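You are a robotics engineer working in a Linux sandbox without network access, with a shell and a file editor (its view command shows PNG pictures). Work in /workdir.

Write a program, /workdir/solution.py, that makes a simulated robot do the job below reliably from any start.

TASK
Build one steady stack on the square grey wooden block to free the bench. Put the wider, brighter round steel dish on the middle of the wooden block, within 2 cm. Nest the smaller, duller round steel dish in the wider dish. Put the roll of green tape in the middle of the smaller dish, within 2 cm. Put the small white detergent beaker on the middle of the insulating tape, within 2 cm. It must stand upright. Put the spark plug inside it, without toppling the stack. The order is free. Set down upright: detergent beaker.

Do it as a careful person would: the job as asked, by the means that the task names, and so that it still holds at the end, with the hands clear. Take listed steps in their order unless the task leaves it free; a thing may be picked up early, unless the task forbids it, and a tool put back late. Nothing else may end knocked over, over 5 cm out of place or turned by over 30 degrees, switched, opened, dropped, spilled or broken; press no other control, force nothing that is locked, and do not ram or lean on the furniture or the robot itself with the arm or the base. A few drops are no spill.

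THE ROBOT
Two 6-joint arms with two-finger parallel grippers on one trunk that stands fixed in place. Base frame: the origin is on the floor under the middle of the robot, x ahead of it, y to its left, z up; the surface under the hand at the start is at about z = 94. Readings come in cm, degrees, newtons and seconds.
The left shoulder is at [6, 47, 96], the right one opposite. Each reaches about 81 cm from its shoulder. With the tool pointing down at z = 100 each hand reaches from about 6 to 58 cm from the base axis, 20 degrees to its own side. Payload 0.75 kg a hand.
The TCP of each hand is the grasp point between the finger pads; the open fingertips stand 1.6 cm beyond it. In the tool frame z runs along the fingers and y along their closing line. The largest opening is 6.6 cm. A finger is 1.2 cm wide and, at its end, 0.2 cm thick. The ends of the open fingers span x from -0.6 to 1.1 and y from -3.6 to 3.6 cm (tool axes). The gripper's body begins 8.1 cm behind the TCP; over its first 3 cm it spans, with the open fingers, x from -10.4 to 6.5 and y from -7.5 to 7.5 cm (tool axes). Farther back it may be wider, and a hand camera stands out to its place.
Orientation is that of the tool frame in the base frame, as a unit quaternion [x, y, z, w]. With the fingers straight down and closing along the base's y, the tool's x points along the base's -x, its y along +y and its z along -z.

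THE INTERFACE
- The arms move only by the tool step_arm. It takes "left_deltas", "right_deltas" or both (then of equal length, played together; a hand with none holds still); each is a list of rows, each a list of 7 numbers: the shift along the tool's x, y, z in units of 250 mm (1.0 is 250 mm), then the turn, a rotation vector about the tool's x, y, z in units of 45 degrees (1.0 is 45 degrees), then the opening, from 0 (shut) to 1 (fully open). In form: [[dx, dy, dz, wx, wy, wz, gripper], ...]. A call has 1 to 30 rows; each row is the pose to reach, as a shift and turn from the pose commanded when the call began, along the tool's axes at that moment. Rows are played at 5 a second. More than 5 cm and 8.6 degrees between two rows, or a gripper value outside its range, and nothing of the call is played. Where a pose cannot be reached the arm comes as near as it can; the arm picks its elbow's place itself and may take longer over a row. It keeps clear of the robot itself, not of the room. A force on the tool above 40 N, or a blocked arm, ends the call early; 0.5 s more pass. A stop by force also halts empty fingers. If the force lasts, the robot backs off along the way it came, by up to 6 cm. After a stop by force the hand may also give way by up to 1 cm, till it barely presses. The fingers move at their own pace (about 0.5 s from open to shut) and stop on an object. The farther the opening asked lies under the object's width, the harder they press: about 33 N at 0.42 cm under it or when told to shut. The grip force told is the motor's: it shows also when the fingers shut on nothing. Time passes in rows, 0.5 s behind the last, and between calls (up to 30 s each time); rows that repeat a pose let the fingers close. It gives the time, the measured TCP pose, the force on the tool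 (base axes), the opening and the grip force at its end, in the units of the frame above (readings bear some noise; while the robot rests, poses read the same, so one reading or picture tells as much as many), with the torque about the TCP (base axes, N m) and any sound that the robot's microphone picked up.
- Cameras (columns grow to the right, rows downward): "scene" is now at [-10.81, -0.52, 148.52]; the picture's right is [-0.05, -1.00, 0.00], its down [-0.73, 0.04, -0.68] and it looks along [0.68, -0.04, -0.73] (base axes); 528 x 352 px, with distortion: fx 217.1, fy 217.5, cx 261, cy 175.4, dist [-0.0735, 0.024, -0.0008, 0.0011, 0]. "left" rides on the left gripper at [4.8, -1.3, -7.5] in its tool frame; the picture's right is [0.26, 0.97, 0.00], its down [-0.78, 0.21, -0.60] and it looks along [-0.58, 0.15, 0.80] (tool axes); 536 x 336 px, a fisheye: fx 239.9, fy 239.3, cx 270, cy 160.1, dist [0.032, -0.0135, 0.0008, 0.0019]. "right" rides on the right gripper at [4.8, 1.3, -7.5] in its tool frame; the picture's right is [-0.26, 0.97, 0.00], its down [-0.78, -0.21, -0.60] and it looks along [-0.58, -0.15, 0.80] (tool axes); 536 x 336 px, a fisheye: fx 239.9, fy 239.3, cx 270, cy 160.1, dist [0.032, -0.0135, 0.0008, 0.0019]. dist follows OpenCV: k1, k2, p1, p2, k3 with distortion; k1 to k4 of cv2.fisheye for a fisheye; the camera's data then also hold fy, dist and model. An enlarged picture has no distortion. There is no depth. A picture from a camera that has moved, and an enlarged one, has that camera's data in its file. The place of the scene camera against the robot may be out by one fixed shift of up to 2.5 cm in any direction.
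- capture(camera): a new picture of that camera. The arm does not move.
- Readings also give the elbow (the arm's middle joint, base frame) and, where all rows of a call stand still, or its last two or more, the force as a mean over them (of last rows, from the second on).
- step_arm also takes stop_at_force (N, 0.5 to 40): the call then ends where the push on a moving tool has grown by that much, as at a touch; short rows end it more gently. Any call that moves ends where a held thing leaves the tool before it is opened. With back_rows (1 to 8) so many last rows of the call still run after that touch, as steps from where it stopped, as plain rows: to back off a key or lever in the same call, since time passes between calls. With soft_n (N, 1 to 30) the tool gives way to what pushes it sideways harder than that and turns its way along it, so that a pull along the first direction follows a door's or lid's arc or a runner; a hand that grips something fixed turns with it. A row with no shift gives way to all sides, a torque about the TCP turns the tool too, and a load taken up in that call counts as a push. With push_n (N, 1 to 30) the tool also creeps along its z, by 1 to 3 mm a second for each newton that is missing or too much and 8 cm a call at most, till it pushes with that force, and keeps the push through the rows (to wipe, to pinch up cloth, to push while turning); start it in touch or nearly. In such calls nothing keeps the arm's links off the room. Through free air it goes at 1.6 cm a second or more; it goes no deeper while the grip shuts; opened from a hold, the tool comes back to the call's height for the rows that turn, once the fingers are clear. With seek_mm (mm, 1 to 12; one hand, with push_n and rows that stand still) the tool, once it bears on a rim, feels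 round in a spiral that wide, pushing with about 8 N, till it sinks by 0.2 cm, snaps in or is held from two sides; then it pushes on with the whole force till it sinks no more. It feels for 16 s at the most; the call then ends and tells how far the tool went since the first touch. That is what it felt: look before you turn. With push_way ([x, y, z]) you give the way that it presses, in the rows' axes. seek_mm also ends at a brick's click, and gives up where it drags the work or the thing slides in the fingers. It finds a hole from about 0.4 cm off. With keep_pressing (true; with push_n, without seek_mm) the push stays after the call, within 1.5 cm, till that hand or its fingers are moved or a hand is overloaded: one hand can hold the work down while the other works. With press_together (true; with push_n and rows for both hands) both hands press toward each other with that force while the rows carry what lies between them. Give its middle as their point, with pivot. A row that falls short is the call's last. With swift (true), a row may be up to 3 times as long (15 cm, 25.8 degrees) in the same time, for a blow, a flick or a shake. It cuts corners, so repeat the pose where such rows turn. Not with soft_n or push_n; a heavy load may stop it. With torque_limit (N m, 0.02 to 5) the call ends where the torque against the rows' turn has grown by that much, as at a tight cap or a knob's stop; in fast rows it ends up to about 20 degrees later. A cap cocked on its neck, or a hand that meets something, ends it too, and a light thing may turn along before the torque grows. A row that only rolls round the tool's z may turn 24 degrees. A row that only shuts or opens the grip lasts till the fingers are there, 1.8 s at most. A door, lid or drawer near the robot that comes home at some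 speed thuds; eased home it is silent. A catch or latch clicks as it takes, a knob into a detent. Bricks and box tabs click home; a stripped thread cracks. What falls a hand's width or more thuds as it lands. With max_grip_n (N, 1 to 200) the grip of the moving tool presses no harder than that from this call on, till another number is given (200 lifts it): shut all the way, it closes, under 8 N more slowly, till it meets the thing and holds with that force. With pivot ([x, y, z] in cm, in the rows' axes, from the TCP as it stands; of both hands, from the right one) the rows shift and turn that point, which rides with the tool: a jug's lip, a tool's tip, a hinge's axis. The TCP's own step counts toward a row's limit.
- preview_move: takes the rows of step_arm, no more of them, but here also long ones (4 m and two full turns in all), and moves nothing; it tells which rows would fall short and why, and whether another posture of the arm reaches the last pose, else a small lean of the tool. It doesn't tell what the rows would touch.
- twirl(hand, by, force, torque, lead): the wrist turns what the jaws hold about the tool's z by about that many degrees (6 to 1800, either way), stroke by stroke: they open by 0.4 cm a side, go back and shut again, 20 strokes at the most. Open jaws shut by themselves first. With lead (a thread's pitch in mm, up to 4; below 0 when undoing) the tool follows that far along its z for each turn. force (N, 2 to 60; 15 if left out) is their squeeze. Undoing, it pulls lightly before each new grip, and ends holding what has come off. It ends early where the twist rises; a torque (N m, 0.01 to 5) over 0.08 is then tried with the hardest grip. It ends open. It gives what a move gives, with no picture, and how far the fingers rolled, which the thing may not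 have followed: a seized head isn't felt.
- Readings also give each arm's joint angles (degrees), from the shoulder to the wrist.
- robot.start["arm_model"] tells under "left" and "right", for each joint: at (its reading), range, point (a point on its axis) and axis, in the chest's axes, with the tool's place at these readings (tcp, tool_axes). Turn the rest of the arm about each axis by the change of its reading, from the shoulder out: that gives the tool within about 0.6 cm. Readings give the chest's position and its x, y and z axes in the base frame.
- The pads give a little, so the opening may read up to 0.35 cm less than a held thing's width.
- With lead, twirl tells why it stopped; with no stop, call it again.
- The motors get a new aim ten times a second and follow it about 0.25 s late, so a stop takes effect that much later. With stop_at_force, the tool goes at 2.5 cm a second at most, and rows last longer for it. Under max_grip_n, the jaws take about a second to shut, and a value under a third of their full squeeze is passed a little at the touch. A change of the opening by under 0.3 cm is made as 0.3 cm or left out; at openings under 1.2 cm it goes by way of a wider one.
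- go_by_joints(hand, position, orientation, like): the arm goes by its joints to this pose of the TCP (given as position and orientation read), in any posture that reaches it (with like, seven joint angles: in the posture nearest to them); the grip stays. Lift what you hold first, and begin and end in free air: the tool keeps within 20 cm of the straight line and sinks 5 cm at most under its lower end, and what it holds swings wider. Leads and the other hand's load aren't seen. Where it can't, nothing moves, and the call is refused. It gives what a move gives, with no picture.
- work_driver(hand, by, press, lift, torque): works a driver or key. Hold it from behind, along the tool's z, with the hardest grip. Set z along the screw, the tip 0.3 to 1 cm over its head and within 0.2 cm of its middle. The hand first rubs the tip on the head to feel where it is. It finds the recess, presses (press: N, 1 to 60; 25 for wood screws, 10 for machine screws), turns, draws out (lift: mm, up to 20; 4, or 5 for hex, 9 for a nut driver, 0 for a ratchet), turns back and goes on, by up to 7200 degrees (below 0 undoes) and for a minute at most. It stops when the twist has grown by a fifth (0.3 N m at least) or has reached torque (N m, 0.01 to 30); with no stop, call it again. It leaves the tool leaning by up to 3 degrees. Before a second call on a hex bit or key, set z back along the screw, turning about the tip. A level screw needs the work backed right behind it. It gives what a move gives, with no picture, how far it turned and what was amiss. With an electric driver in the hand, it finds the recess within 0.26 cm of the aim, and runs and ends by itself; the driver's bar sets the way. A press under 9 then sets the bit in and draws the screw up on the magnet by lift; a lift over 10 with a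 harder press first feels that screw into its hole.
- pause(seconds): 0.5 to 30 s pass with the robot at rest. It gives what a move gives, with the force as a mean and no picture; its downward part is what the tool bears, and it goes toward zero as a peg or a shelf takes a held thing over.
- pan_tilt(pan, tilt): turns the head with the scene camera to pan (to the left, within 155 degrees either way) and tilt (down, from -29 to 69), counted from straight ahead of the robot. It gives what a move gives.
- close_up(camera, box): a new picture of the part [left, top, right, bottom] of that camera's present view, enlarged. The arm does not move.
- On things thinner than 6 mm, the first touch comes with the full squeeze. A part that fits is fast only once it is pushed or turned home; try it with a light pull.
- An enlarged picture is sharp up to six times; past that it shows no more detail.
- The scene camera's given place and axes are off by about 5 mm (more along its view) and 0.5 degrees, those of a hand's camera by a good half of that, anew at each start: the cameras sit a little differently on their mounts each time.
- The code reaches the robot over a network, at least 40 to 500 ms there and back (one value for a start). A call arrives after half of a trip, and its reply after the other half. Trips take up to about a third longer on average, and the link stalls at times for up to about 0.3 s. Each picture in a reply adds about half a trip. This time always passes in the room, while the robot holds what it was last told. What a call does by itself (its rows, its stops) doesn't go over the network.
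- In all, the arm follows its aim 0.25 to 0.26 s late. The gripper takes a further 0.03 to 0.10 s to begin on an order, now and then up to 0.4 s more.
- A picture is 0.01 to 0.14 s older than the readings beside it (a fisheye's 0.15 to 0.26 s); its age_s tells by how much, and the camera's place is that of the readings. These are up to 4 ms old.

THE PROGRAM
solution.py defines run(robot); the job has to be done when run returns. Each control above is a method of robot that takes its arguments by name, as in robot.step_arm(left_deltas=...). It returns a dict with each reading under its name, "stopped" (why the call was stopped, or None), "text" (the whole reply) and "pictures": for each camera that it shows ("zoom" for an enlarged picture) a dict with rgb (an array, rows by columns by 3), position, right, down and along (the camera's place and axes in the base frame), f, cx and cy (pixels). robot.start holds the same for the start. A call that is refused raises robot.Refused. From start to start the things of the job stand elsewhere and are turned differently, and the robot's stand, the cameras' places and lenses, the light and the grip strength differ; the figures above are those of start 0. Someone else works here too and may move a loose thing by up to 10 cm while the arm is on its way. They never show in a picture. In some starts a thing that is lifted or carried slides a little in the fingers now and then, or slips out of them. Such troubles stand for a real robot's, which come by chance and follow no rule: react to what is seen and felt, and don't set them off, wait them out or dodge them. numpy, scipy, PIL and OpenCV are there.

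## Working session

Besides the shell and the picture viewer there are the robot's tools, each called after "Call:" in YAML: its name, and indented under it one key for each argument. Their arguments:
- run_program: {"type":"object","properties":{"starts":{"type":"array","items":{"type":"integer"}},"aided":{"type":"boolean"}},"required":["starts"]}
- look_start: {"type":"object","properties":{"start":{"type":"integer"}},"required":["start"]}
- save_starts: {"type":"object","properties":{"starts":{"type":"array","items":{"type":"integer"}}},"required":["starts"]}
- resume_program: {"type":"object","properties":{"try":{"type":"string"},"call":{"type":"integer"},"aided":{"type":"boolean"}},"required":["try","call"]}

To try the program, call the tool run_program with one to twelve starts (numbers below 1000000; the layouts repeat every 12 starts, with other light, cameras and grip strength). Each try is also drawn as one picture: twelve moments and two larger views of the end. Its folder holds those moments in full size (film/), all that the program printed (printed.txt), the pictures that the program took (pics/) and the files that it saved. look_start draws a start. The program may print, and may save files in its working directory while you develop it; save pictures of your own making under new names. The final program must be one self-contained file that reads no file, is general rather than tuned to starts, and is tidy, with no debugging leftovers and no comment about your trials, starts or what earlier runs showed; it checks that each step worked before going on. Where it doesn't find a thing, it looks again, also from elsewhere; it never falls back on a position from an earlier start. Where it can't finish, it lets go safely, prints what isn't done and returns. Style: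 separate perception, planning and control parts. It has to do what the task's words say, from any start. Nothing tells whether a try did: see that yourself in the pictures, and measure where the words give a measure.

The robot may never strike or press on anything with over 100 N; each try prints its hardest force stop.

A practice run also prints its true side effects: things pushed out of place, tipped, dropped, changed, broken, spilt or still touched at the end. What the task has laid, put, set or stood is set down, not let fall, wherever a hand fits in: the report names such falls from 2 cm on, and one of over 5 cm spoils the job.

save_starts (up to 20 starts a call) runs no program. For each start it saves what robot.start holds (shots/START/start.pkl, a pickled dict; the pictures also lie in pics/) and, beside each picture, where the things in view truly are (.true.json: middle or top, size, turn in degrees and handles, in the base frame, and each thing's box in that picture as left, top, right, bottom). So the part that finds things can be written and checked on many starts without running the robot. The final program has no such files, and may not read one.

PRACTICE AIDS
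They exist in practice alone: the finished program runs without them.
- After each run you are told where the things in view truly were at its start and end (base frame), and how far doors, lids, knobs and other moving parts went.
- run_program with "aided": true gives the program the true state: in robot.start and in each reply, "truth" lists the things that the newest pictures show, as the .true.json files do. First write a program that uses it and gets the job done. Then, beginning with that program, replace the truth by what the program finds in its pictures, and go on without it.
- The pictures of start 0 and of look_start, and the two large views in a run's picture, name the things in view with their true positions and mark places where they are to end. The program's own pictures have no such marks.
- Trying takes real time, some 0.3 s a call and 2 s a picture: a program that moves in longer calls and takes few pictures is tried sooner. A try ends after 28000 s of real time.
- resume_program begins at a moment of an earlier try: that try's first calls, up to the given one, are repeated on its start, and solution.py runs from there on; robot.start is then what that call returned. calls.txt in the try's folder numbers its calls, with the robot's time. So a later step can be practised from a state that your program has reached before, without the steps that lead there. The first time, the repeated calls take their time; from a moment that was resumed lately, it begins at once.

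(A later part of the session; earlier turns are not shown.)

View /tmp/m0.png

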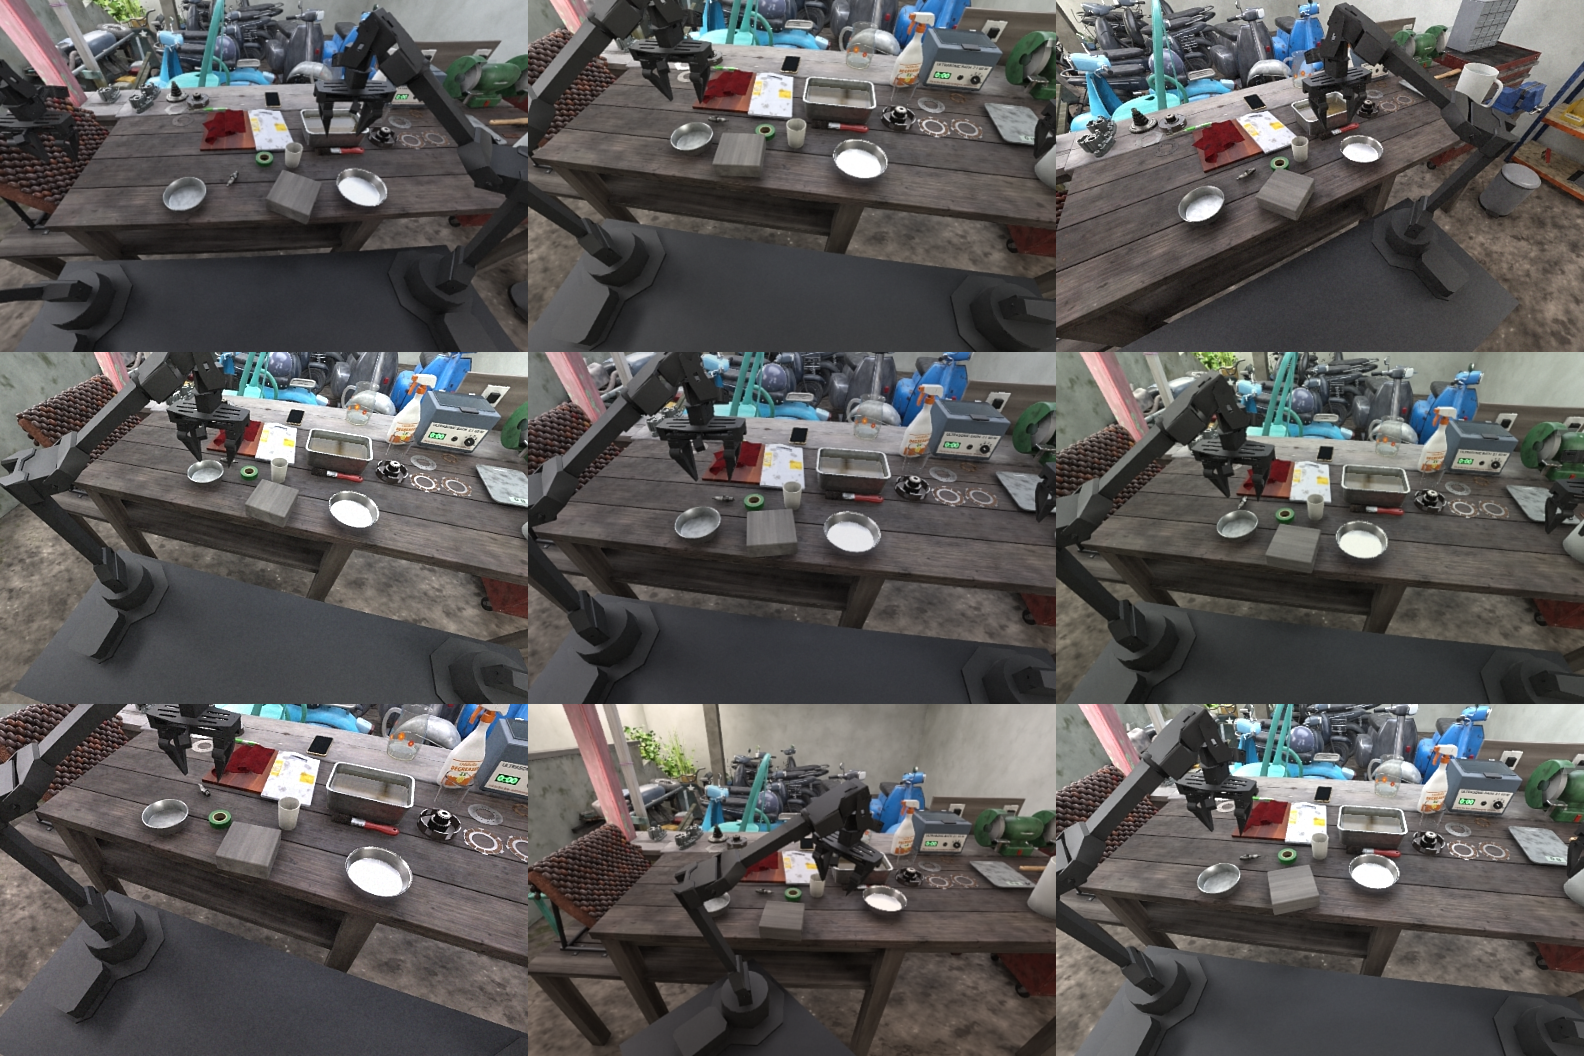

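View /tmp/m1.png

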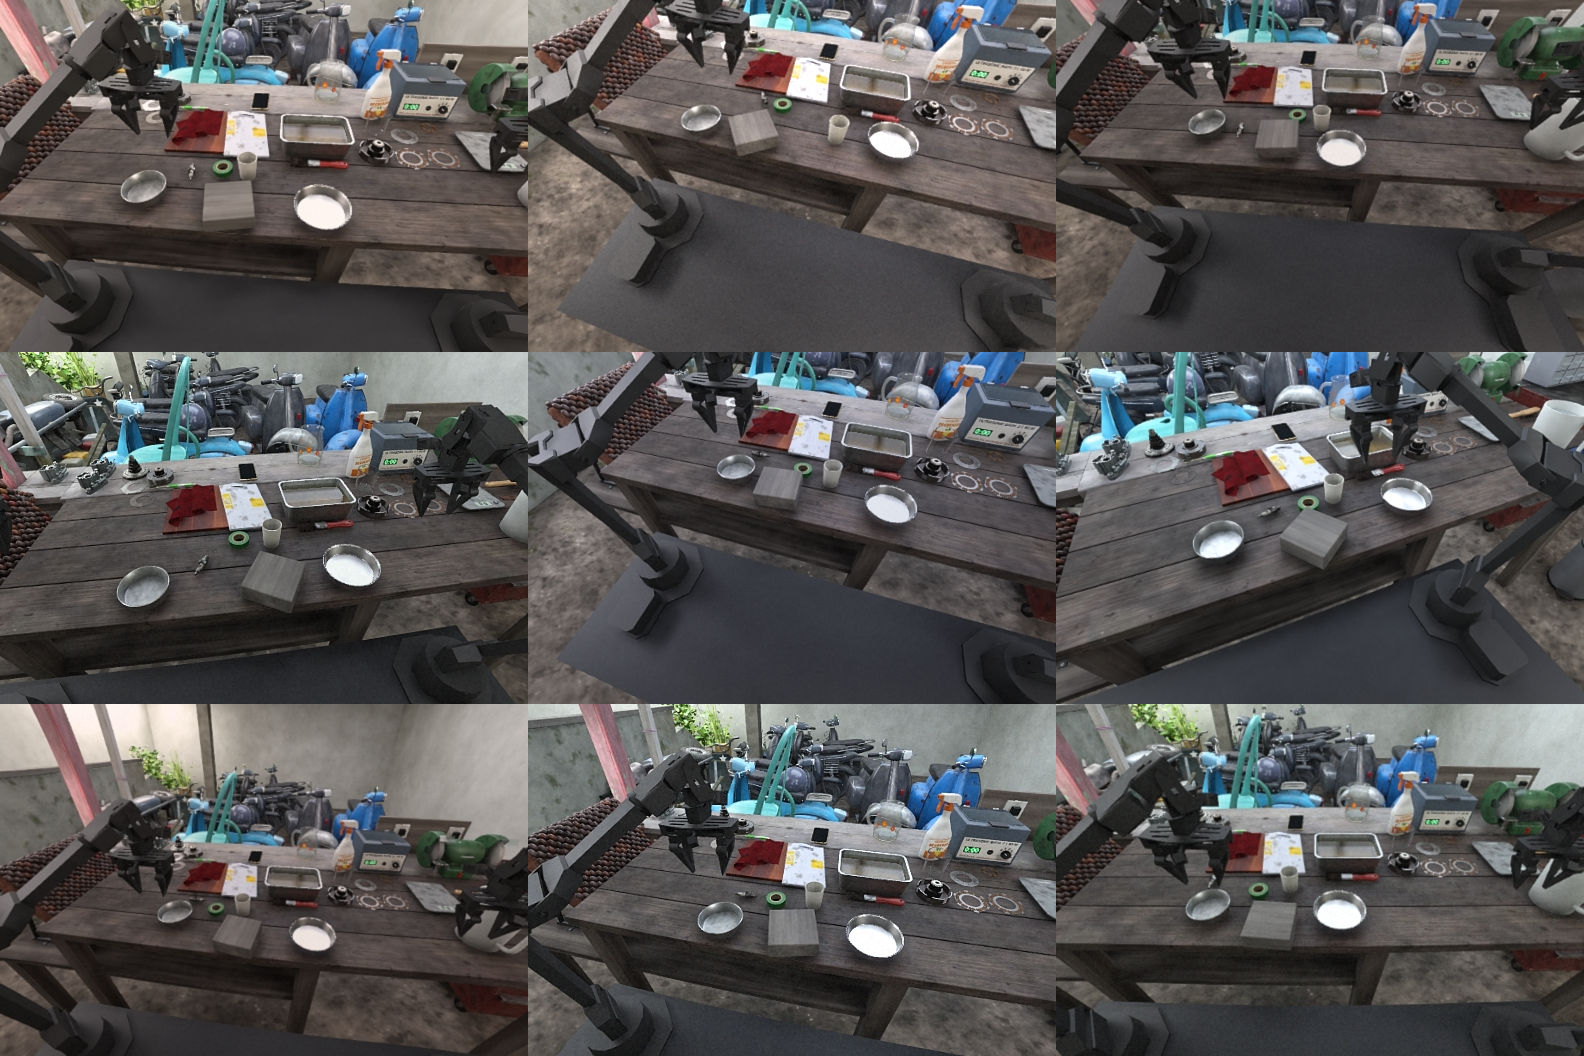

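```bash
cd /workdir; python3 -c "
import pickle,json
names=['wood offcut','steel parts dish','oil dish','insulating tape','beaker of detergent','spark plug']
other={}
for s in range(20):
    d=pickle.load(open(f'shots/{s}/start.pkl','rb'))
    T={}
    for c in ['scene','left','right']:
        for t in json.load(open(f'shots/{s}/pics/000_{c}.true.json'))['things']:
            T.setdefault(t['name'],(t,c))
    print(s,'L',d['left_position'],'R',d['right_position'],d['head pan, tilt'],'f',d['pictures']['scene']['f'],d['pictures']['left']['f'],d['pictures']['right']['f'])
    print('    ',' | '.join(n.split()[0][:5]+' '+(str(T[n][0]['centre'][:2])+' '+str(T[n][0].get('yaw')) if n in T else 'none') for n in names))
    for n,(t,c) in T.items():
        if n not in names: other.setdefault(n,(s,t))
for n,v in other.items(): print(n,v)
for s in [0,7,13]:
    d=pickle.load(open(f'shots/{s}/start.pkl','rb'))
    print(d['text'])
    print(d['arm_model']['left'])
"

```

```text
0 L [30.0, 46.97, 115.8] R [30.04, -18.95, 120.27] [-3.0, 47.1] f 217.1 239.9 239.9
     wood [30.5, -10.7] -29.0 | steel [31.8, -31.6] -92.0 | oil [32.4, 22.2] 130.0 | insul [48.5, -2.8] -160.0 | beake [46.7, -12.6] 141.0 | spark [39.3, 8.2] 154.0
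1 L [30.87, 28.26, 120.28] R [30.0, -46.98, 115.76] [9.1, 49.6] f 256.6 239.9 239.9
     wood [37.8, 21.5] -174.0 | steel [40.1, -12.3] -167.0 | oil [42.6, 38.5] 113.0 | insul [50.1, 17.0] -9.0 | beake [47.4, 6.7] 86.0 | spark [54.0, 34.2] -90.0
2 L [30.05, 46.98, 115.82] R [27.04, -31.97, 120.29] [-29.7, 45.8] f 226.9 239.9 239.9
     wood [31.6, -19.0] 37.0 | steel [35.8, -49.8] 42.0 | oil [39.5, 4.2] 150.0 | insul [45.3, -22.5] 96.0 | beake [45.9, -30.8] -94.0 | spark [46.5, -10.9] 104.0
3 L [26.84, 23.13, 120.23] R [30.0, -47.03, 115.79] [14.7, 50.6] f 232.3 239.9 239.9
     wood [40.3, 12.6] -10.0 | steel [42.9, -12.0] -17.0 | oil [48.4, 38.9] -157.0 | insul [54.1, 24.5] -108.0 | beake [54.5, 13.7] 98.0 | spark [59.0, 34.2] -90.0
4 L [28.46, 21.12, 120.15] R [30.0, -46.95, 115.78] [7.3, 45.7] f 264.9 239.9 239.9
     wood [36.2, 11.9] 13.0 | steel [38.2, -9.8] 135.0 | oil [36.7, 33.1] 98.0 | insul [49.8, 19.9] 130.0 | beake [50.7, 7.9] -122.0 | spark [50.0, 30.2] 93.0
5 L [27.81, 21.94, 120.26] R [30.0, -47.0, 115.78] [7.3, 43.7] f 242.8 239.9 239.9
     wood [34.5, 13.3] -95.0 | steel [39.0, -5.9] 104.0 | oil [41.5, 33.3] 106.0 | insul [49.6, 19.7] 26.0 | beake [51.8, 9.4] -57.0 | spark [54.5, 36.7] 177.0
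6 L [28.58, 30.64, 120.27] R [30.02, -47.03, 115.75] [20.8, 50.9] f 294.6 239.9 239.9
     wood [34.7, 23.9] -175.0 | steel [37.6, -6.8] -171.0 | oil [38.6, 50.9] -119.0 | insul [44.0, 36.8] 119.0 | beake [49.5, 18.6] 151.0 | spark [54.9, 47.8] 54.0
7 L [27.06, 36.71, 120.26] R [29.99, -47.01, 115.77] [46.5, 32.2] f 254.8 239.9 239.9
     wood [28.3, 56.4] -50.0 | steel [60.8, 39.2] 129.0 | oil [16.1, 80.4] -141.0 | insul [41.7, 65.8] 61.0 | beake [49.5, 60.8] -45.0 | spark [35.0, 74.4] -54.0
8 L [30.19, 28.96, 120.21] R [30.02, -47.01, 115.83] [7.4, 46.1] f 245.2 239.9 239.9
     wood [35.1, 17.1] 111.0 | steel [44.1, -6.1] 173.0 | oil [35.9, 40.1] -66.0 | insul [50.7, 22.3] 36.0 | beake [53.7, 11.6] -139.0 | spark [48.5, 34.9] -73.0
9 L [30.93, 28.33, 120.25] R [30.03, -46.98, 115.71] [4.5, 44.2] f 256.7 239.9 239.9
     wood [31.2, 14.2] 100.0 | steel [31.6, -10.4] 119.0 | oil [35.6, 39.9] -26.0 | insul [47.0, 19.0] -90.0 | beake [45.2, 10.8] -26.0 | spark [44.6, 28.6] -170.0
10 L [28.03, 31.19, 122.6] R [30.01, -47.0, 115.74] [16.0, 54.7] f 231.7 239.9 239.9
     wood [35.8, 29.0] 35.0 | steel [43.5, -13.1] -37.0 | oil [36.6, 47.7] 20.0 | insul [52.5, 24.5] -167.0 | beake [42.3, 3.7] -140.0 | spark [54.8, 32.3] 33.0
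11 L [29.31, 29.88, 120.22] R [30.05, -47.04, 115.76] [4.9, 54.0] f 218.2 239.9 239.9
     wood [39.3, 19.1] -174.0 | steel [35.5, -1.3] 95.0 | oil [45.2, 46.2] -3.0 | insul [52.5, 14.8] 9.0 | beake [48.2, 5.6] 81.0 | spark [43.5, 34.1] -177.0
12 L [30.0, 46.96, 115.8] R [30.0, -46.97, 115.76] [-7.4, 40.4] f 263.1 239.9 239.9
     wood [30.5, -10.7] -29.0 | steel [31.8, -31.6] -92.0 | oil [32.4, 22.2] 130.0 | insul [48.5, -2.8] -160.0 | beake [46.7, -12.6] 141.0 | spark [39.3, 8.2] 154.0
13 L [29.39, 29.82, 120.26] R [29.99, -46.99, 115.74] [17.7, 52.3] f 235.5 239.9 239.9
     wood [37.8, 21.5] -174.0 | steel [40.1, -12.3] -167.0 | oil [42.6, 38.5] 113.0 | insul [50.1, 17.0] -9.0 | beake [47.4, 6.7] 86.0 | spark [54.0, 34.2] -90.0
14 L [30.01, 46.97, 115.77] R [27.53, -31.56, 120.28] [-22.2, 46.0] f 273.5 239.9 239.9
     wood [31.6, -19.0] 37.0 | steel [35.8, -49.8] 42.0 | oil [39.5, 4.2] 150.0 | insul [45.3, -22.5] 96.0 | beake [45.9, -30.8] -94.0 | spark [46.5, -10.9] 104.0
15 L [31.22, 32.29, 120.24] R [30.01, -47.03, 115.81] [6.9, 32.6] f 216.8 239.9 239.9
     wood [40.3, 12.6] -10.0 | steel [42.9, -12.0] -17.0 | oil [48.4, 38.9] -157.0 | insul [54.1, 24.5] -108.0 | beake [54.5, 13.7] 98.0 | spark [59.0, 34.2] -90.0
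16 L [29.8, 29.36, 120.22] R [30.0, -47.0, 115.78] [11.6, 36.7] f 261.7 239.9 239.9
     wood [36.2, 11.9] 13.0 | steel [38.2, -9.8] 135.0 | oil [36.7, 33.1] 98.0 | insul [49.8, 19.9] 130.0 | beake [50.7, 7.9] -122.0 | spark [50.0, 30.2] 93.0
17 L [26.71, 23.29, 120.27] R [29.99, -47.01, 115.81] [0.6, 40.3] f 245.1 239.9 239.9
     wood [34.5, 13.3] -95.0 | steel [39.0, -5.9] 104.0 | oil [41.5, 33.3] 106.0 | insul [49.6, 19.7] 26.0 | beake [51.8, 9.4] -57.0 | spark [54.5, 36.7] 177.0
18 L [26.63, 32.36, 120.31] R [30.05, -47.01, 115.74] [26.3, 43.4] f 270.5 239.9 239.9
     wood [34.7, 23.9] -175.0 | steel [37.6, -6.8] -171.0 | oil [38.6, 50.9] -119.0 | insul [44.0, 36.8] 119.0 | beake [49.5, 18.6] 151.0 | spark [54.9, 47.8] 54.0
19 L [27.97, 41.32, 120.28] R [29.99, -47.02, 115.75] [43.0, 35.6] f 282.2 239.9 239.9
     wood [28.3, 56.4] -50.0 | steel [60.8, 39.2] 129.0 | oil [16.1, 80.4] -141.0 | insul [41.7, 65.8] 61.0 | beake [49.5, 60.8] -45.0 | spark [35.0, 74.4] -54.0
oiling brush (0, {'name': 'oiling brush', 'centre': [51.9, -31.5, 94.7], 'size': [18.5, 3.1, 1.5], 'yaw': 90.0, 'tilt': 0, 'foot_top_z': [94.0, 95.5], 'handles': [[51.9, -37.0, 94.7]], 'box': [314, 147, 364, 156]})
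steel wash tray (0, {'name': 'steel wash tray', 'centre': [62.5, -30.5, 97.7], 'size': [23.0, 16.0, 7.5], 'yaw': -90.0, 'tilt': 0, 'foot_top_z': [94.0, 101.5], 'box': [300, 108, 369, 147]})
plastic water pitcher (1, {'name': 'plastic water pitcher', 'centre': [42.5, -71.5, 103.3], 'size': [18.7, 13.5, 18.5], 'yaw': 0.0, 'tilt': 0, 'foot_top_z': [94.0, 112.5], 'handles': [[34.0, -71.5, 104.5]], 'box': [507, 142, 530, 191]})
cork-lined clutch plate (1, {'name': 'cork-lined clutch plate', 'centre': [63.0, -39.0, 94.2], 'size': [11.2, 10.4, 0.4], 'yaw': -60.0, 'tilt': 0, 'foot_top_z': [94.0, 94.4], 'box': [389, 117, 422, 138]})
empty clutch basket (1, {'name': 'empty clutch basket', 'centre': [64.0, -26.5, 96.6], 'size': [11.0, 11.0, 5.3], 'yaw': -90.0, 'tilt': 0, 'foot_top_z': [94.0, 99.3], 'box': [352, 105, 388, 132]})
vice jaw (6, {'name': 'vice jaw', 'centre': [30.0, -88.0, 101.0], 'moves': 'slides', 'axis': [-1.0, 0.0, 0.0], 'now': 0.0, 'shut_open': [0.0, 8.0]})
vice screw bar (6, {'name': 'vice screw bar', 'centre': [22.5, -88.0, 98.6], 'handles': [[22.3, -88.0, 98.6]], 'moves': 'turns', 'axis': [-1.0, 0.0, 0.0], 'pivot': [24.1, -88.0, 98.6], 'now': 0.0, 'shut_open': [0.0, 200.0]})
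time_s: 0.0
left_position: [30.0, 46.97, 115.8]
left_orientation: [-0.001, 1.0, 0.001, -0.004]
left_force: [0.1, 0.2, -1.6]
left_moment: [-0.05, -0.01, -0.04]
left_width: 6.6
left_finger_force: 0.1
left_joint angles: [0.1, -19.3, 0.0, 90.9, -0.1, 108.9, 0.2]
left_elbow: [1.68, 47.0, 126.31]
right_position: [30.04, -18.95, 120.27]
right_orientation: [0.0, 1.0, -0.003, -0.003]
right_force: [1.2, 0.3, 0.2]
right_moment: [0.03, -0.05, 0.0]
right_width: 6.6
right_finger_force: 0.1
right_joint angles: [49.4, 11.4, 0.0, 46.4, 0.0, 122.8, 49.3]
right_elbow: [13.6, -38.1, 124.19]
chest position: [-0.01, 0.0, 95.98]
chest axes: [[1.0, 0.0, 0.0], [0.0, 1.0, 0.0], [0.0, 0.0, 1.0]]
head pan, tilt: [-3.0, 47.1]
{'at': [0.14, -19.33, 0.0, 90.88, -0.09, 108.91, 0.16], 'range': [[-175.0, 175.0], [-104.0, 70.0], [0.0, 0.0], [2.0, 178.0], [-175.0, 175.0], [-105.0, 126.0], [-175.0, 175.0]], 'point': [[6.0, 47.0, -4.81], [6.0, 47.0, 0.0], [6.0, 47.0, 0.0], [1.69, 47.01, 30.28], [20.66, 46.96, 36.61], [30.15, 46.94, 39.77], [30.06, 46.95, 29.3]], 'axis': [[0.0, 0.0, -1.0], [0.0025, 1.0, 0.0], [0.0, 0.0, 0.0], [0.0025, 1.0, 0.0], [-0.9486, 0.0024, -0.3165], [0.002, 1.0, 0.0014], [0.008, -0.0015, 1.0]], 'slides': [False, False, False, False, False, False, False], 'tcp': [30.0, 46.97, 19.8], 'tool_axes': [[-1.0, -0.0015, 0.0072], [-0.0015, 1.0, 0.0015], [-0.0072, 0.0015, -1.0]]}
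time_s: 0.0
left_position: [27.06, 36.71, 120.26]
left_orientation: [0.0, 1.0, 0.003, -0.004]
left_force: [0.9, -0.4, 0.3]
left_moment: [-0.02, -0.01, 0.0]
left_width: 6.59
left_finger_force: 0.1
left_joint angles: [26.0, -16.9, 0.0, 79.5, 0.0, 118.0, 25.9]
left_elbow: [3.29, 48.28, 126.4]
right_position: [29.99, -47.01, 115.77]
right_orientation: [-0.002, 1.0, -0.001, -0.003]
right_force: [-0.1, 0.5, 0.6]
right_moment: [-0.02, -0.01, -0.02]
right_width: 6.59
right_finger_force: 0.0
right_joint angles: [0.0, -19.3, 0.0, 91.0, -0.1, 108.8, -0.2]
right_elbow: [1.68, -47.0, 126.3]
chest position: [-0.01, -0.02, 95.99]
chest axes: [[1.0, 0.0, 0.0], [0.0, 1.0, 0.0], [0.0, 0.0, 1.0]]
head pan, tilt: [46.5, 32.2]
{'at': [26.02, -16.85, 0.0, 79.48, 0.0, 118.01, 25.94], 'range': [[-175.0, 175.0], [-104.0, 70.0], [0.0, 0.0], [2.0, 178.0], [-175.0, 175.0], [-105.0, 126.0], [-175.0, 175.0]], 'point': [[6.0, 47.0, -4.81], [6.0, 47.0, 0.0], [6.0, 47.0, 0.0], [3.31, 48.32, 30.44], [19.27, 40.52, 39.63], [27.25, 36.63, 44.23], [27.14, 36.68, 33.76]], 'axis': [[0.0, 0.0, -1.0], [0.4387, 0.8987, 0.0], [0.0, 0.0, 0.0], [0.4387, 0.8987, 0.0], [-0.798, 0.3895, -0.4598], [0.4387, 0.8986, -0.0001], [0.01, -0.0048, 0.9999]], 'slides': [False, False, False, False, False, False, False], 'tcp': [27.05, 36.73, 24.26], 'tool_axes': [[-1.0, 0.0007, 0.0092], [0.0007, 1.0, 0.0048], [-0.0092, 0.0048, -0.9999]]}
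time_s: 0.0
left_position: [29.39, 29.82, 120.26]
left_orientation: [0.0, 1.0, 0.003, -0.004]
left_force: [-0.6, -0.5, -1.0]
left_moment: [-0.02, 0.0, -0.04]
left_width: 6.6
left_finger_force: 0.0
left_joint angles: [36.3, -6.4, 0.0, 69.1, 0.1, 117.9, 36.2]
left_elbow: [8.11, 45.51, 126.5]
right_position: [29.99, -46.99, 115.74]
right_orientation: [0.001, 1.0, 0.001, -0.004]
right_force: [-1.6, 1.2, 1.5]
right_moment: [0.03, -0.03, 0.02]
right_width: 6.6
right_finger_force: 0.1
right_joint angles: [0.0, -19.3, 0.0, 91.0, 0.1, 108.9, 0.1]
right_elbow: [1.71, -46.98, 126.29]
chest position: [-0.01, -0.0, 96.0]
chest axes: [[1.0, 0.0, 0.0], [0.0, 1.0, 0.0], [0.0, 0.0, 1.0]]
head pan, tilt: [17.7, 52.3]
{'at': [36.26, -6.41, 0.0, 69.11, 0.07, 117.9, 36.2], 'range': [[-175.0, 175.0], [-104.0, 70.0], [0.0, 0.0], [2.0, 178.0], [-175.0, 175.0], [-105.0, 126.0], [-175.0, 175.0]], 'point': [[6.0, 47.0, -4.81], [6.0, 47.0, 0.0], [6.0, 47.0, 0.0], [8.07, 45.48, 30.48], [22.4, 34.97, 39.65], [29.57, 29.71, 44.24], [29.47, 29.77, 33.76]], 'axis': [[0.0, 0.0, -1.0], [0.5914, 0.8064, 0.0], [0.0, 0.0, 0.0], [0.5914, 0.8064, 0.0], [-0.7165, 0.5256, -0.4586], [0.5919, 0.806, -0.001], [0.0091, -0.0054, 0.9999]], 'slides': [False, False, False, False, False, False, False], 'tcp': [29.39, 29.82, 24.26], 'tool_axes': [[-1.0, 0.0008, 0.0083], [0.0009, 1.0, 0.0054], [-0.0083, 0.0054, -1.0]]}
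```

Call:
look_start:
  start: 7

```text
time_s: 0.0
left_position: [27.06, 36.71, 120.26]
left_orientation: [0.0, 1.0, 0.003, -0.004]
left_force: [0.9, -0.4, 0.3]
left_moment: [-0.02, -0.01, 0.0]
left_width: 6.59
left_finger_force: 0.1
left_joint angles: [26.0, -16.9, 0.0, 79.5, 0.0, 118.0, 25.9]
left_elbow: [3.29, 48.28, 126.4]
right_position: [29.99, -47.01, 115.77]
right_orientation: [-0.002, 1.0, -0.001, -0.003]
right_force: [-0.1, 0.5, 0.6]
right_moment: [-0.02, -0.01, -0.02]
right_width: 6.59
right_finger_force: 0.0
right_joint angles: [0.0, -19.3, 0.0, 91.0, -0.1, 108.8, -0.2]
right_elbow: [1.68, -47.0, 126.3]
chest position: [-0.01, -0.02, 95.99]
chest axes: [[1.0, 0.0, 0.0], [0.0, 1.0, 0.0], [0.0, 0.0, 1.0]]
head pan, tilt: [46.5, 32.2]
pictures: runs/002_start7/pics/000_scene.png, runs/002_start7/pics/000_right.png, runs/002_start7/pics/000_left.png
```

View /workdir/runs/002_start7/pics/000_scene.png

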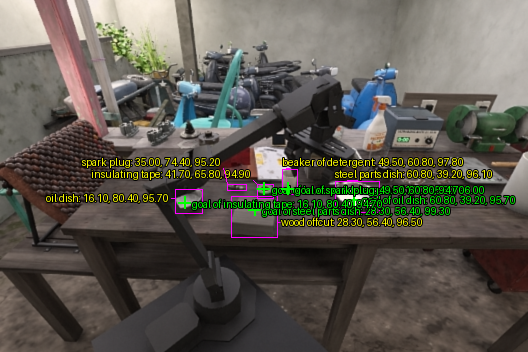

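```bash
cd /workdir; python3 -c "
from PIL import Image
W=Image.new('RGB',(536*3,336*3))
for i,(s,c) in enumerate([(0,'right'),(1,'left'),(2,'right'),(3,'left'),(4,'left'),(6,'left'),(7,'left'),(10,'left'),(11,'left')]):
    W.paste(Image.open(f'/workdir/shots/{s}/pics/000_{c}.png'),((i%3)*536,(i//3)*336))
W.save(f'/tmp/m0.png')
"
```

```text
(no output)
```

View /tmp/m0.png

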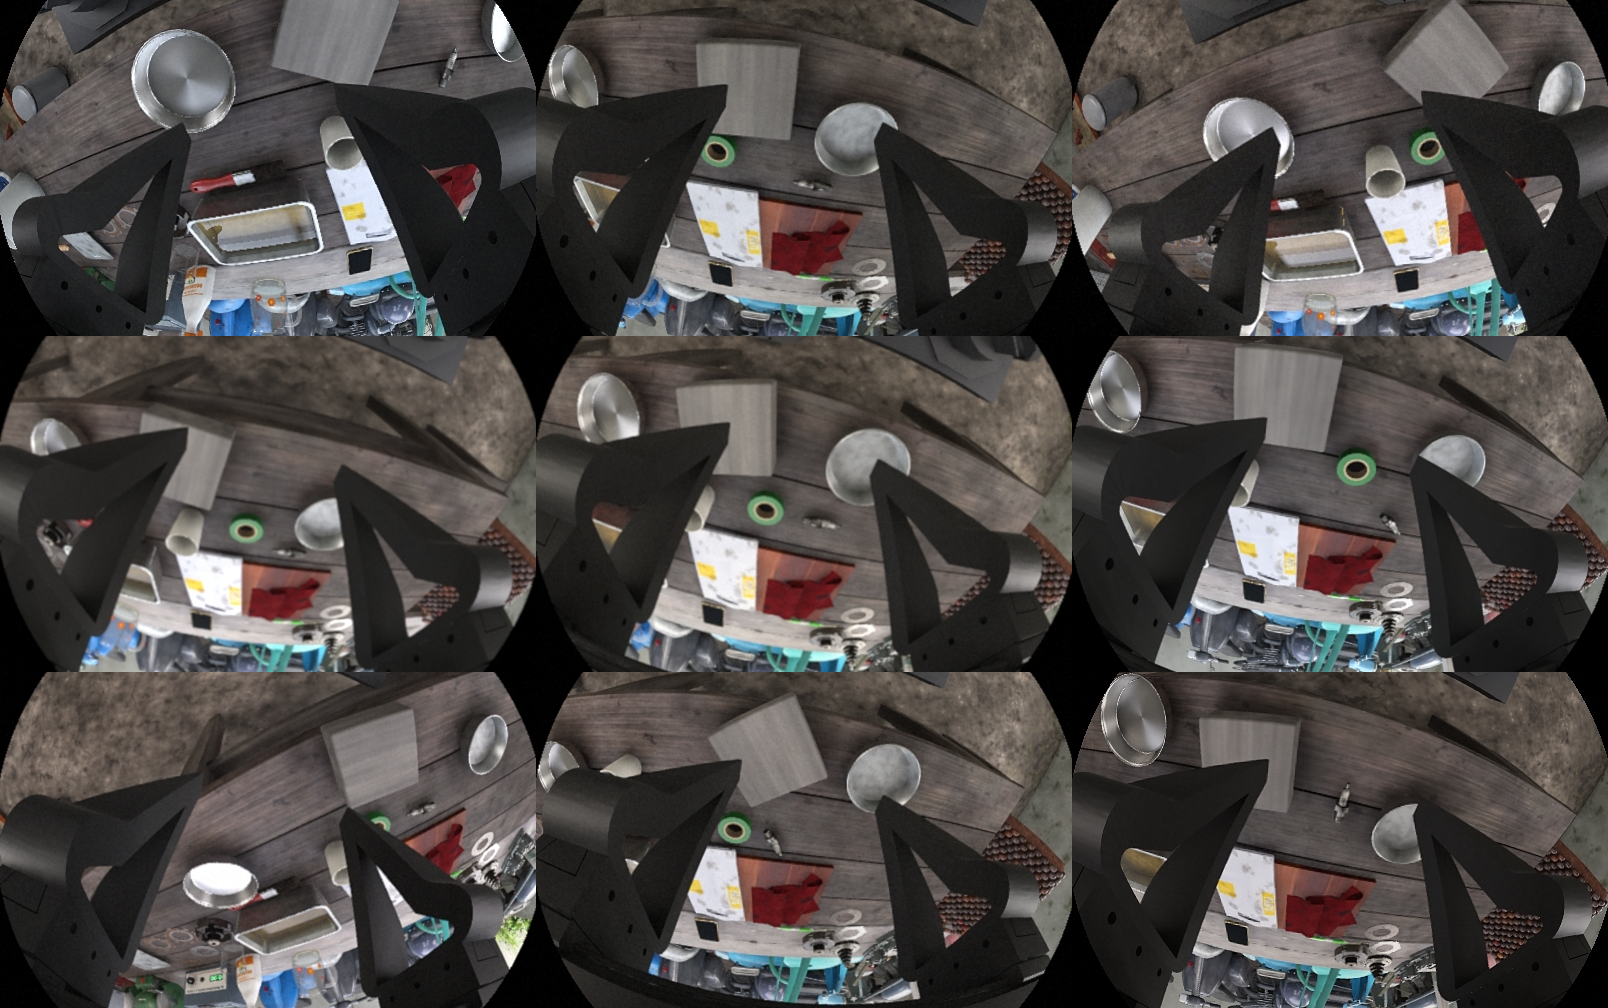

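```bash
mkdir -p /workdir/dev; cd /workdir; cat > dev/base.py <<'EOF'
import time, pickle
import numpy as np, cv2
from scipy.spatial.transform import Rotation as Rot

def pose(r, hand):
    return np.array(r[hand+'_position'], float), Rot.from_quat(r[hand+'_orientation']).as_matrix()

def project(pic, P):
    P = np.atleast_2d(P) - pic['position']
    x, y, z = P@pic['right'], P@pic['down'], P@pic['along']
    fy = pic.get('fy', pic['f'])
    if pic.get('model') == 'fisheye':
        r = np.hypot(x, y)+1e-9; t = np.arctan2(r, z); k = pic['dist']
        td = t*(1+k[0]*t**2+k[1]*t**4+k[2]*t**6+k[3]*t**8)
        a, b = x/r*td, y/r*td
    else:
        a, b = x/z, y/z
        if pic.get('dist') is not None:
            k1,k2,p1,p2,k3 = pic['dist']; r2 = a*a+b*b; s = 1+k1*r2+k2*r2**2+k3*r2**3
            a, b = a*s+2*p1*a*b+p2*(r2+2*a*a), b*s+p1*(r2+2*b*b)+2*p2*a*b
    return np.stack([pic['cx']+pic['f']*a, pic['cy']+fy*b], 1)

DOWN = np.diag([-1., 1, -1])
def down(yaw): return Rot.from_euler('z', yaw, degrees=True).as_matrix()@DOWN

class Bot:
    def __init__(s, robot):
        s.robot = robot; s.r = robot.start; s.grip = {'left':1., 'right':1.}; s.log=[]
    def call(s, name, **kw):
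        t=time.time(); r = getattr(s.robot, name)(**kw)
        print(name, 'real %.1f'%(time.time()-t), 't', r.get('time_s'), list(r.get('pictures',{})), r.get('stopped'))
        if 'left_position' in r: s.r = r
        s.log.append((name, kw, r))
        return r
    def move(s, hand, p, R, grip=None, step=3.0, turn=7., hold=0, **kw):
        p0, R0 = pose(s.r, hand)
        d = R0.T@(np.array(p)-p0); w = Rot.from_matrix(R0.T@R).as_rotvec(degrees=True)
        n = max(1, int(np.ceil(max(np.linalg.norm(d)/step, np.linalg.norm(w)/turn))))
        n = min(n, 30-hold)
        if grip is not None: s.grip[hand] = grip
        rows = [[*(d*k/n/25), *(w*k/n/45), s.grip[hand]] for k in range(1, n+1)]
        rows += [rows[-1]]*hold
        r = s.call('step_arm', **{hand+'_deltas': [[float(v) for v in x] for x in rows]}, **kw)
        p1, R1 = pose(r, hand)
        print('   err', np.round(p1-p, 2), np.round(Rot.from_matrix(R1@R.T).as_rotvec(degrees=True), 1), 'F', r[hand+'_force'], 'w', r[hand+'_width'], r[hand+'_finger_force'], 'q', r[hand+'_joint angles'])
        return r
    def save(s):
        pickle.dump(s.log, open('log.pkl','wb'))
EOF
cat dev/base.py > solution.py; cat >> solution.py <<'EOF'

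def run(robot):
    b = Bot(robot)
    print([a for a in dir(robot) if not a.startswith('_')])
    T = {t['name']: t for t in robot.start['truth']} if isinstance(robot.start['truth'], list) else robot.start['truth']
    print(T)
    r = b.move('left', [25, 60, 122], down(0))
    print(r['text']); print(r.keys())
    r = b.call('pan_tilt', pan=15, tilt=45)
    print(r['text'])
    r = b.call('capture', camera='scene')
    print(r['text']); print(r.keys())
    pic = r['pictures']['scene']
    names=['wood offcut','steel parts dish','oil dish','insulating tape','beaker of detergent','spark plug']
    for n in names:
        u, v = project(pic, np.array(T[n]['centre']))[0]
        w = 44
        z = b.call('close_up', camera='scene', box=[int(u-w), int(v-w*2/3), int(u+w), int(v+w*2/3)])
        print(z['text'], {k:(v if k!='rgb' else v.shape) for k,v in z['pictures']['zoom'].items()})
    for n in names[:1]+names[2:]:
        c = np.array(T[n]['centre'])
        top = T[n]['foot_top_z'][1]
        r = b.move('left', [c[0], c[1], 112], down(0))
        r = b.move('left', [c[0], c[1], top+6], down(0), hold=2)
        r = b.call('close_up', camera='left', box=[180, 0, 400, 160])
        print(r['text'], {k:(v if k!='rgb' else v.shape) for k,v in r['pictures']['zoom'].items()})
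        r = b.move('left', [c[0], c[1], 112], down(0))
    r = b.call('preview_move', left_deltas=[[0,0,0,0,0,0,1],[-2,0,0,0,0,0,1]])
    print(r)
    r = b.call('pause', seconds=0.5)
    print(r['text'])
    b.save()
EOF
```

```text
(no output)
```

Call:
run_program:
  starts: [9]
  aided: true

```text
start 9: the program ran to its end; ended at 41 s after 31 calls; force stops 0; side effects: none; picture: runs/003_start9/film.png
truly, at the start (base frame, cm): steel parts dish middle [31.6, -10.4, 96.1], turned 119.0 degrees; wood offcut middle [31.2, 14.2, 96.5], turned 100.0 degrees; oil dish middle [35.6, 39.9, 95.7], turned -26.0 degrees; insulating tape middle [47.0, 19.0, 94.9], turned -90.0 degrees; beaker of detergent middle [45.2, 10.8, 97.8], turned -26.0 degrees; spark plug middle [44.6, 28.6, 95.2], turned -170.0 degrees; plastic water pitcher middle [37.5, -76.5, 103.3], turned 0.0 degrees; cork-lined clutch plate middle [58.0, -44.0, 94.2], turned -60.0 degrees; cork-lined clutch plate middle [59.0, -55.5, 94.2], turned -78.0 degrees; empty clutch basket middle [59.0, -31.5, 96.6], turned -90.0 degrees
truly, at the end (base frame, cm): steel parts dish middle [31.6, -10.4, 96.1], turned 119.0 degrees; wood offcut middle [31.2, 14.2, 96.5], turned 100.0 degrees; oil dish middle [35.6, 39.9, 95.7], turned -26.0 degrees; insulating tape middle [47.0, 19.0, 94.9], turned -90.0 degrees; beaker of detergent middle [45.2, 10.8, 97.8], turned -26.0 degrees; spark plug middle [44.6, 28.6, 95.2], turned -170.0 degrees; hardwood board middle [68.5, 30.2, 94.6], turned -90.0 degrees; red rag middle [70.7, 33.1, 95.7], its own corners [[57.2, 36.9, 95.3], [64.6, 23.8, 95.3], [82.4, 25.3, 95.3], [72.2, 43.0, 95.3]], 54% lying open; white carrier bag middle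 [66.8, 13.8, 95.2]; plastic water pitcher middle [37.5, -76.5, 103.3], turned 0.0 degrees; cork-lined clutch plate middle [58.0, -44.0, 94.2], turned -60.0 degrees; cork-lined clutch plate middle [59.0, -55.5, 94.2], turned -78.0 degrees; empty clutch basket middle [59.0, -31.5, 96.6], turned -90.0 degrees
, 'tilt': 0, 'foot_top_z': [94.0, 97.5]}, {'name': 'insulating tape', 'centre': [47.0, 19.0, 94.9], 'size': [6.2, 6.2, 1.9], 'yaw': -90.0, 'tilt': 0, 'foot_top_z': [94.0, 95.9]}, {'name': 'beaker of detergent', 'centre': [45.2, 10.8, 97.8], 'size': [5.8, 5.7, 7.5], 'yaw': -26.0, 'tilt': 0, 'foot_top_z': [94.0, 101.5]}, {'name': 'spark plug', 'centre': [44.6, 28.6, 95.2], 'size': [7.3, 2.1, 2.4], 'yaw': -170.0, 'tilt': 0, 'foot_top_z': [94.0, 96.4]}, {'name': 'hardwood board', 'centre': [68.5, 30.2, 94.6], 'size': [22.7, 26.6, 1.2], 'yaw': -90.0, 'tilt': 0, 'foot_top_z': [94.0, 95.2]}, {'name': 'red rag', 'centre': [70.7, 33.1, 95.7], 'corners': [[82.4, 25.3, 95.3], [79.3, 37.6, 95.8], [59.2, 39.8, 95.6], [64.6, 23.8, 95.3]], 'top_z': 96.8, 'own_corners': [[57.2, 36.9, 95.3], [64.6, 23.8, 95.3], [82.4, 25.3, 95.3], [72.2, 43.0, 95.3]], 'lies_open': 0.54}, {'name': 'white carrier bag', 'centre': [66.8, 13.8, 95.2], 'corners': [[81.4, 8.1, 94.4], [79.6, 22.9, 95.8], [52.9, 19.7, 95.3], [54.7, 4.8, 94.8]], 'top_z': 96.7}, {'name': 'plastic water pitcher', 'centre': [37.5, -76.5, 103.3], 'size': [18.7, 13.5, 18.5], 'yaw': 0.0, 'tilt': 0, 'foot_top_z': [94.0, 112.5], 'handles': [[29.0, -76.5, 104.5]]}, {'name': 'cork-lined clutch plate', 'centre': [58.0, -44.0, 94.2], 'size': [11.2, 10.4, 0.4], 'yaw': -60.0, 'tilt': 0, 'foot_top_z': [94.0, 94.4]}, {'name': 'cork-lined clutch plate', 'centre': [59.0, -55.5, 94.2], 'size': [11.2, 10.4, 0.4], 'yaw': -78.0, 'tilt': 0, 'foot_top_z':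 [94.0, 94.4]}, {'name': 'empty clutch basket', 'centre': [59.0, -31.5, 96.6], 'size': [11.0, 11.0, 5.3], 'yaw': -90.0, 'tilt': 0, 'foot_top_z': [94.0, 99.3]}], 'pictures': {}}
pause real 1.8 t 40.5 [] None
time_s: 40.5
left_position: [44.09, 28.88, 113.11]
left_orientation: [-0.002, 1.0, -0.006, 0.014]
left_force: [-17.4, 8.9, -15.0]
left_mean force: [-18.4, 9.59, -14.77]
left_moment: [-0.21, -0.3, -0.06]
left_width: 6.6
left_finger_force: 0.1
left_joint angles: [25.5, 14.2, 0.0, 57.5, -0.1, 106.7, 25.6]
left_elbow: [17.81, 41.41, 123.6]
right_position: [30.03, -46.98, 115.72]
right_orientation: [0.001, 1.0, 0.001, -0.004]
right_force: [-0.7, 0.4, -1.5]
right_mean force: [-0.52, 0.68, -1.18]
right_moment: [-0.03, -0.26, -0.02]
right_width: 6.6
right_finger_force: 0.1
right_joint angles: [0.0, -19.3, 0.0, 91.0, 0.1, 108.8, 0.1]
right_elbow: [1.69, -46.98, 126.29]
chest position: [-0.0, 0.0, 96.01]
chest axes: [[1.0, 0.0, 0.0], [0.0, 1.0, 0.0], [0.0, 0.0, 1.0]]
head pan, tilt: [14.9, 45.0]
```

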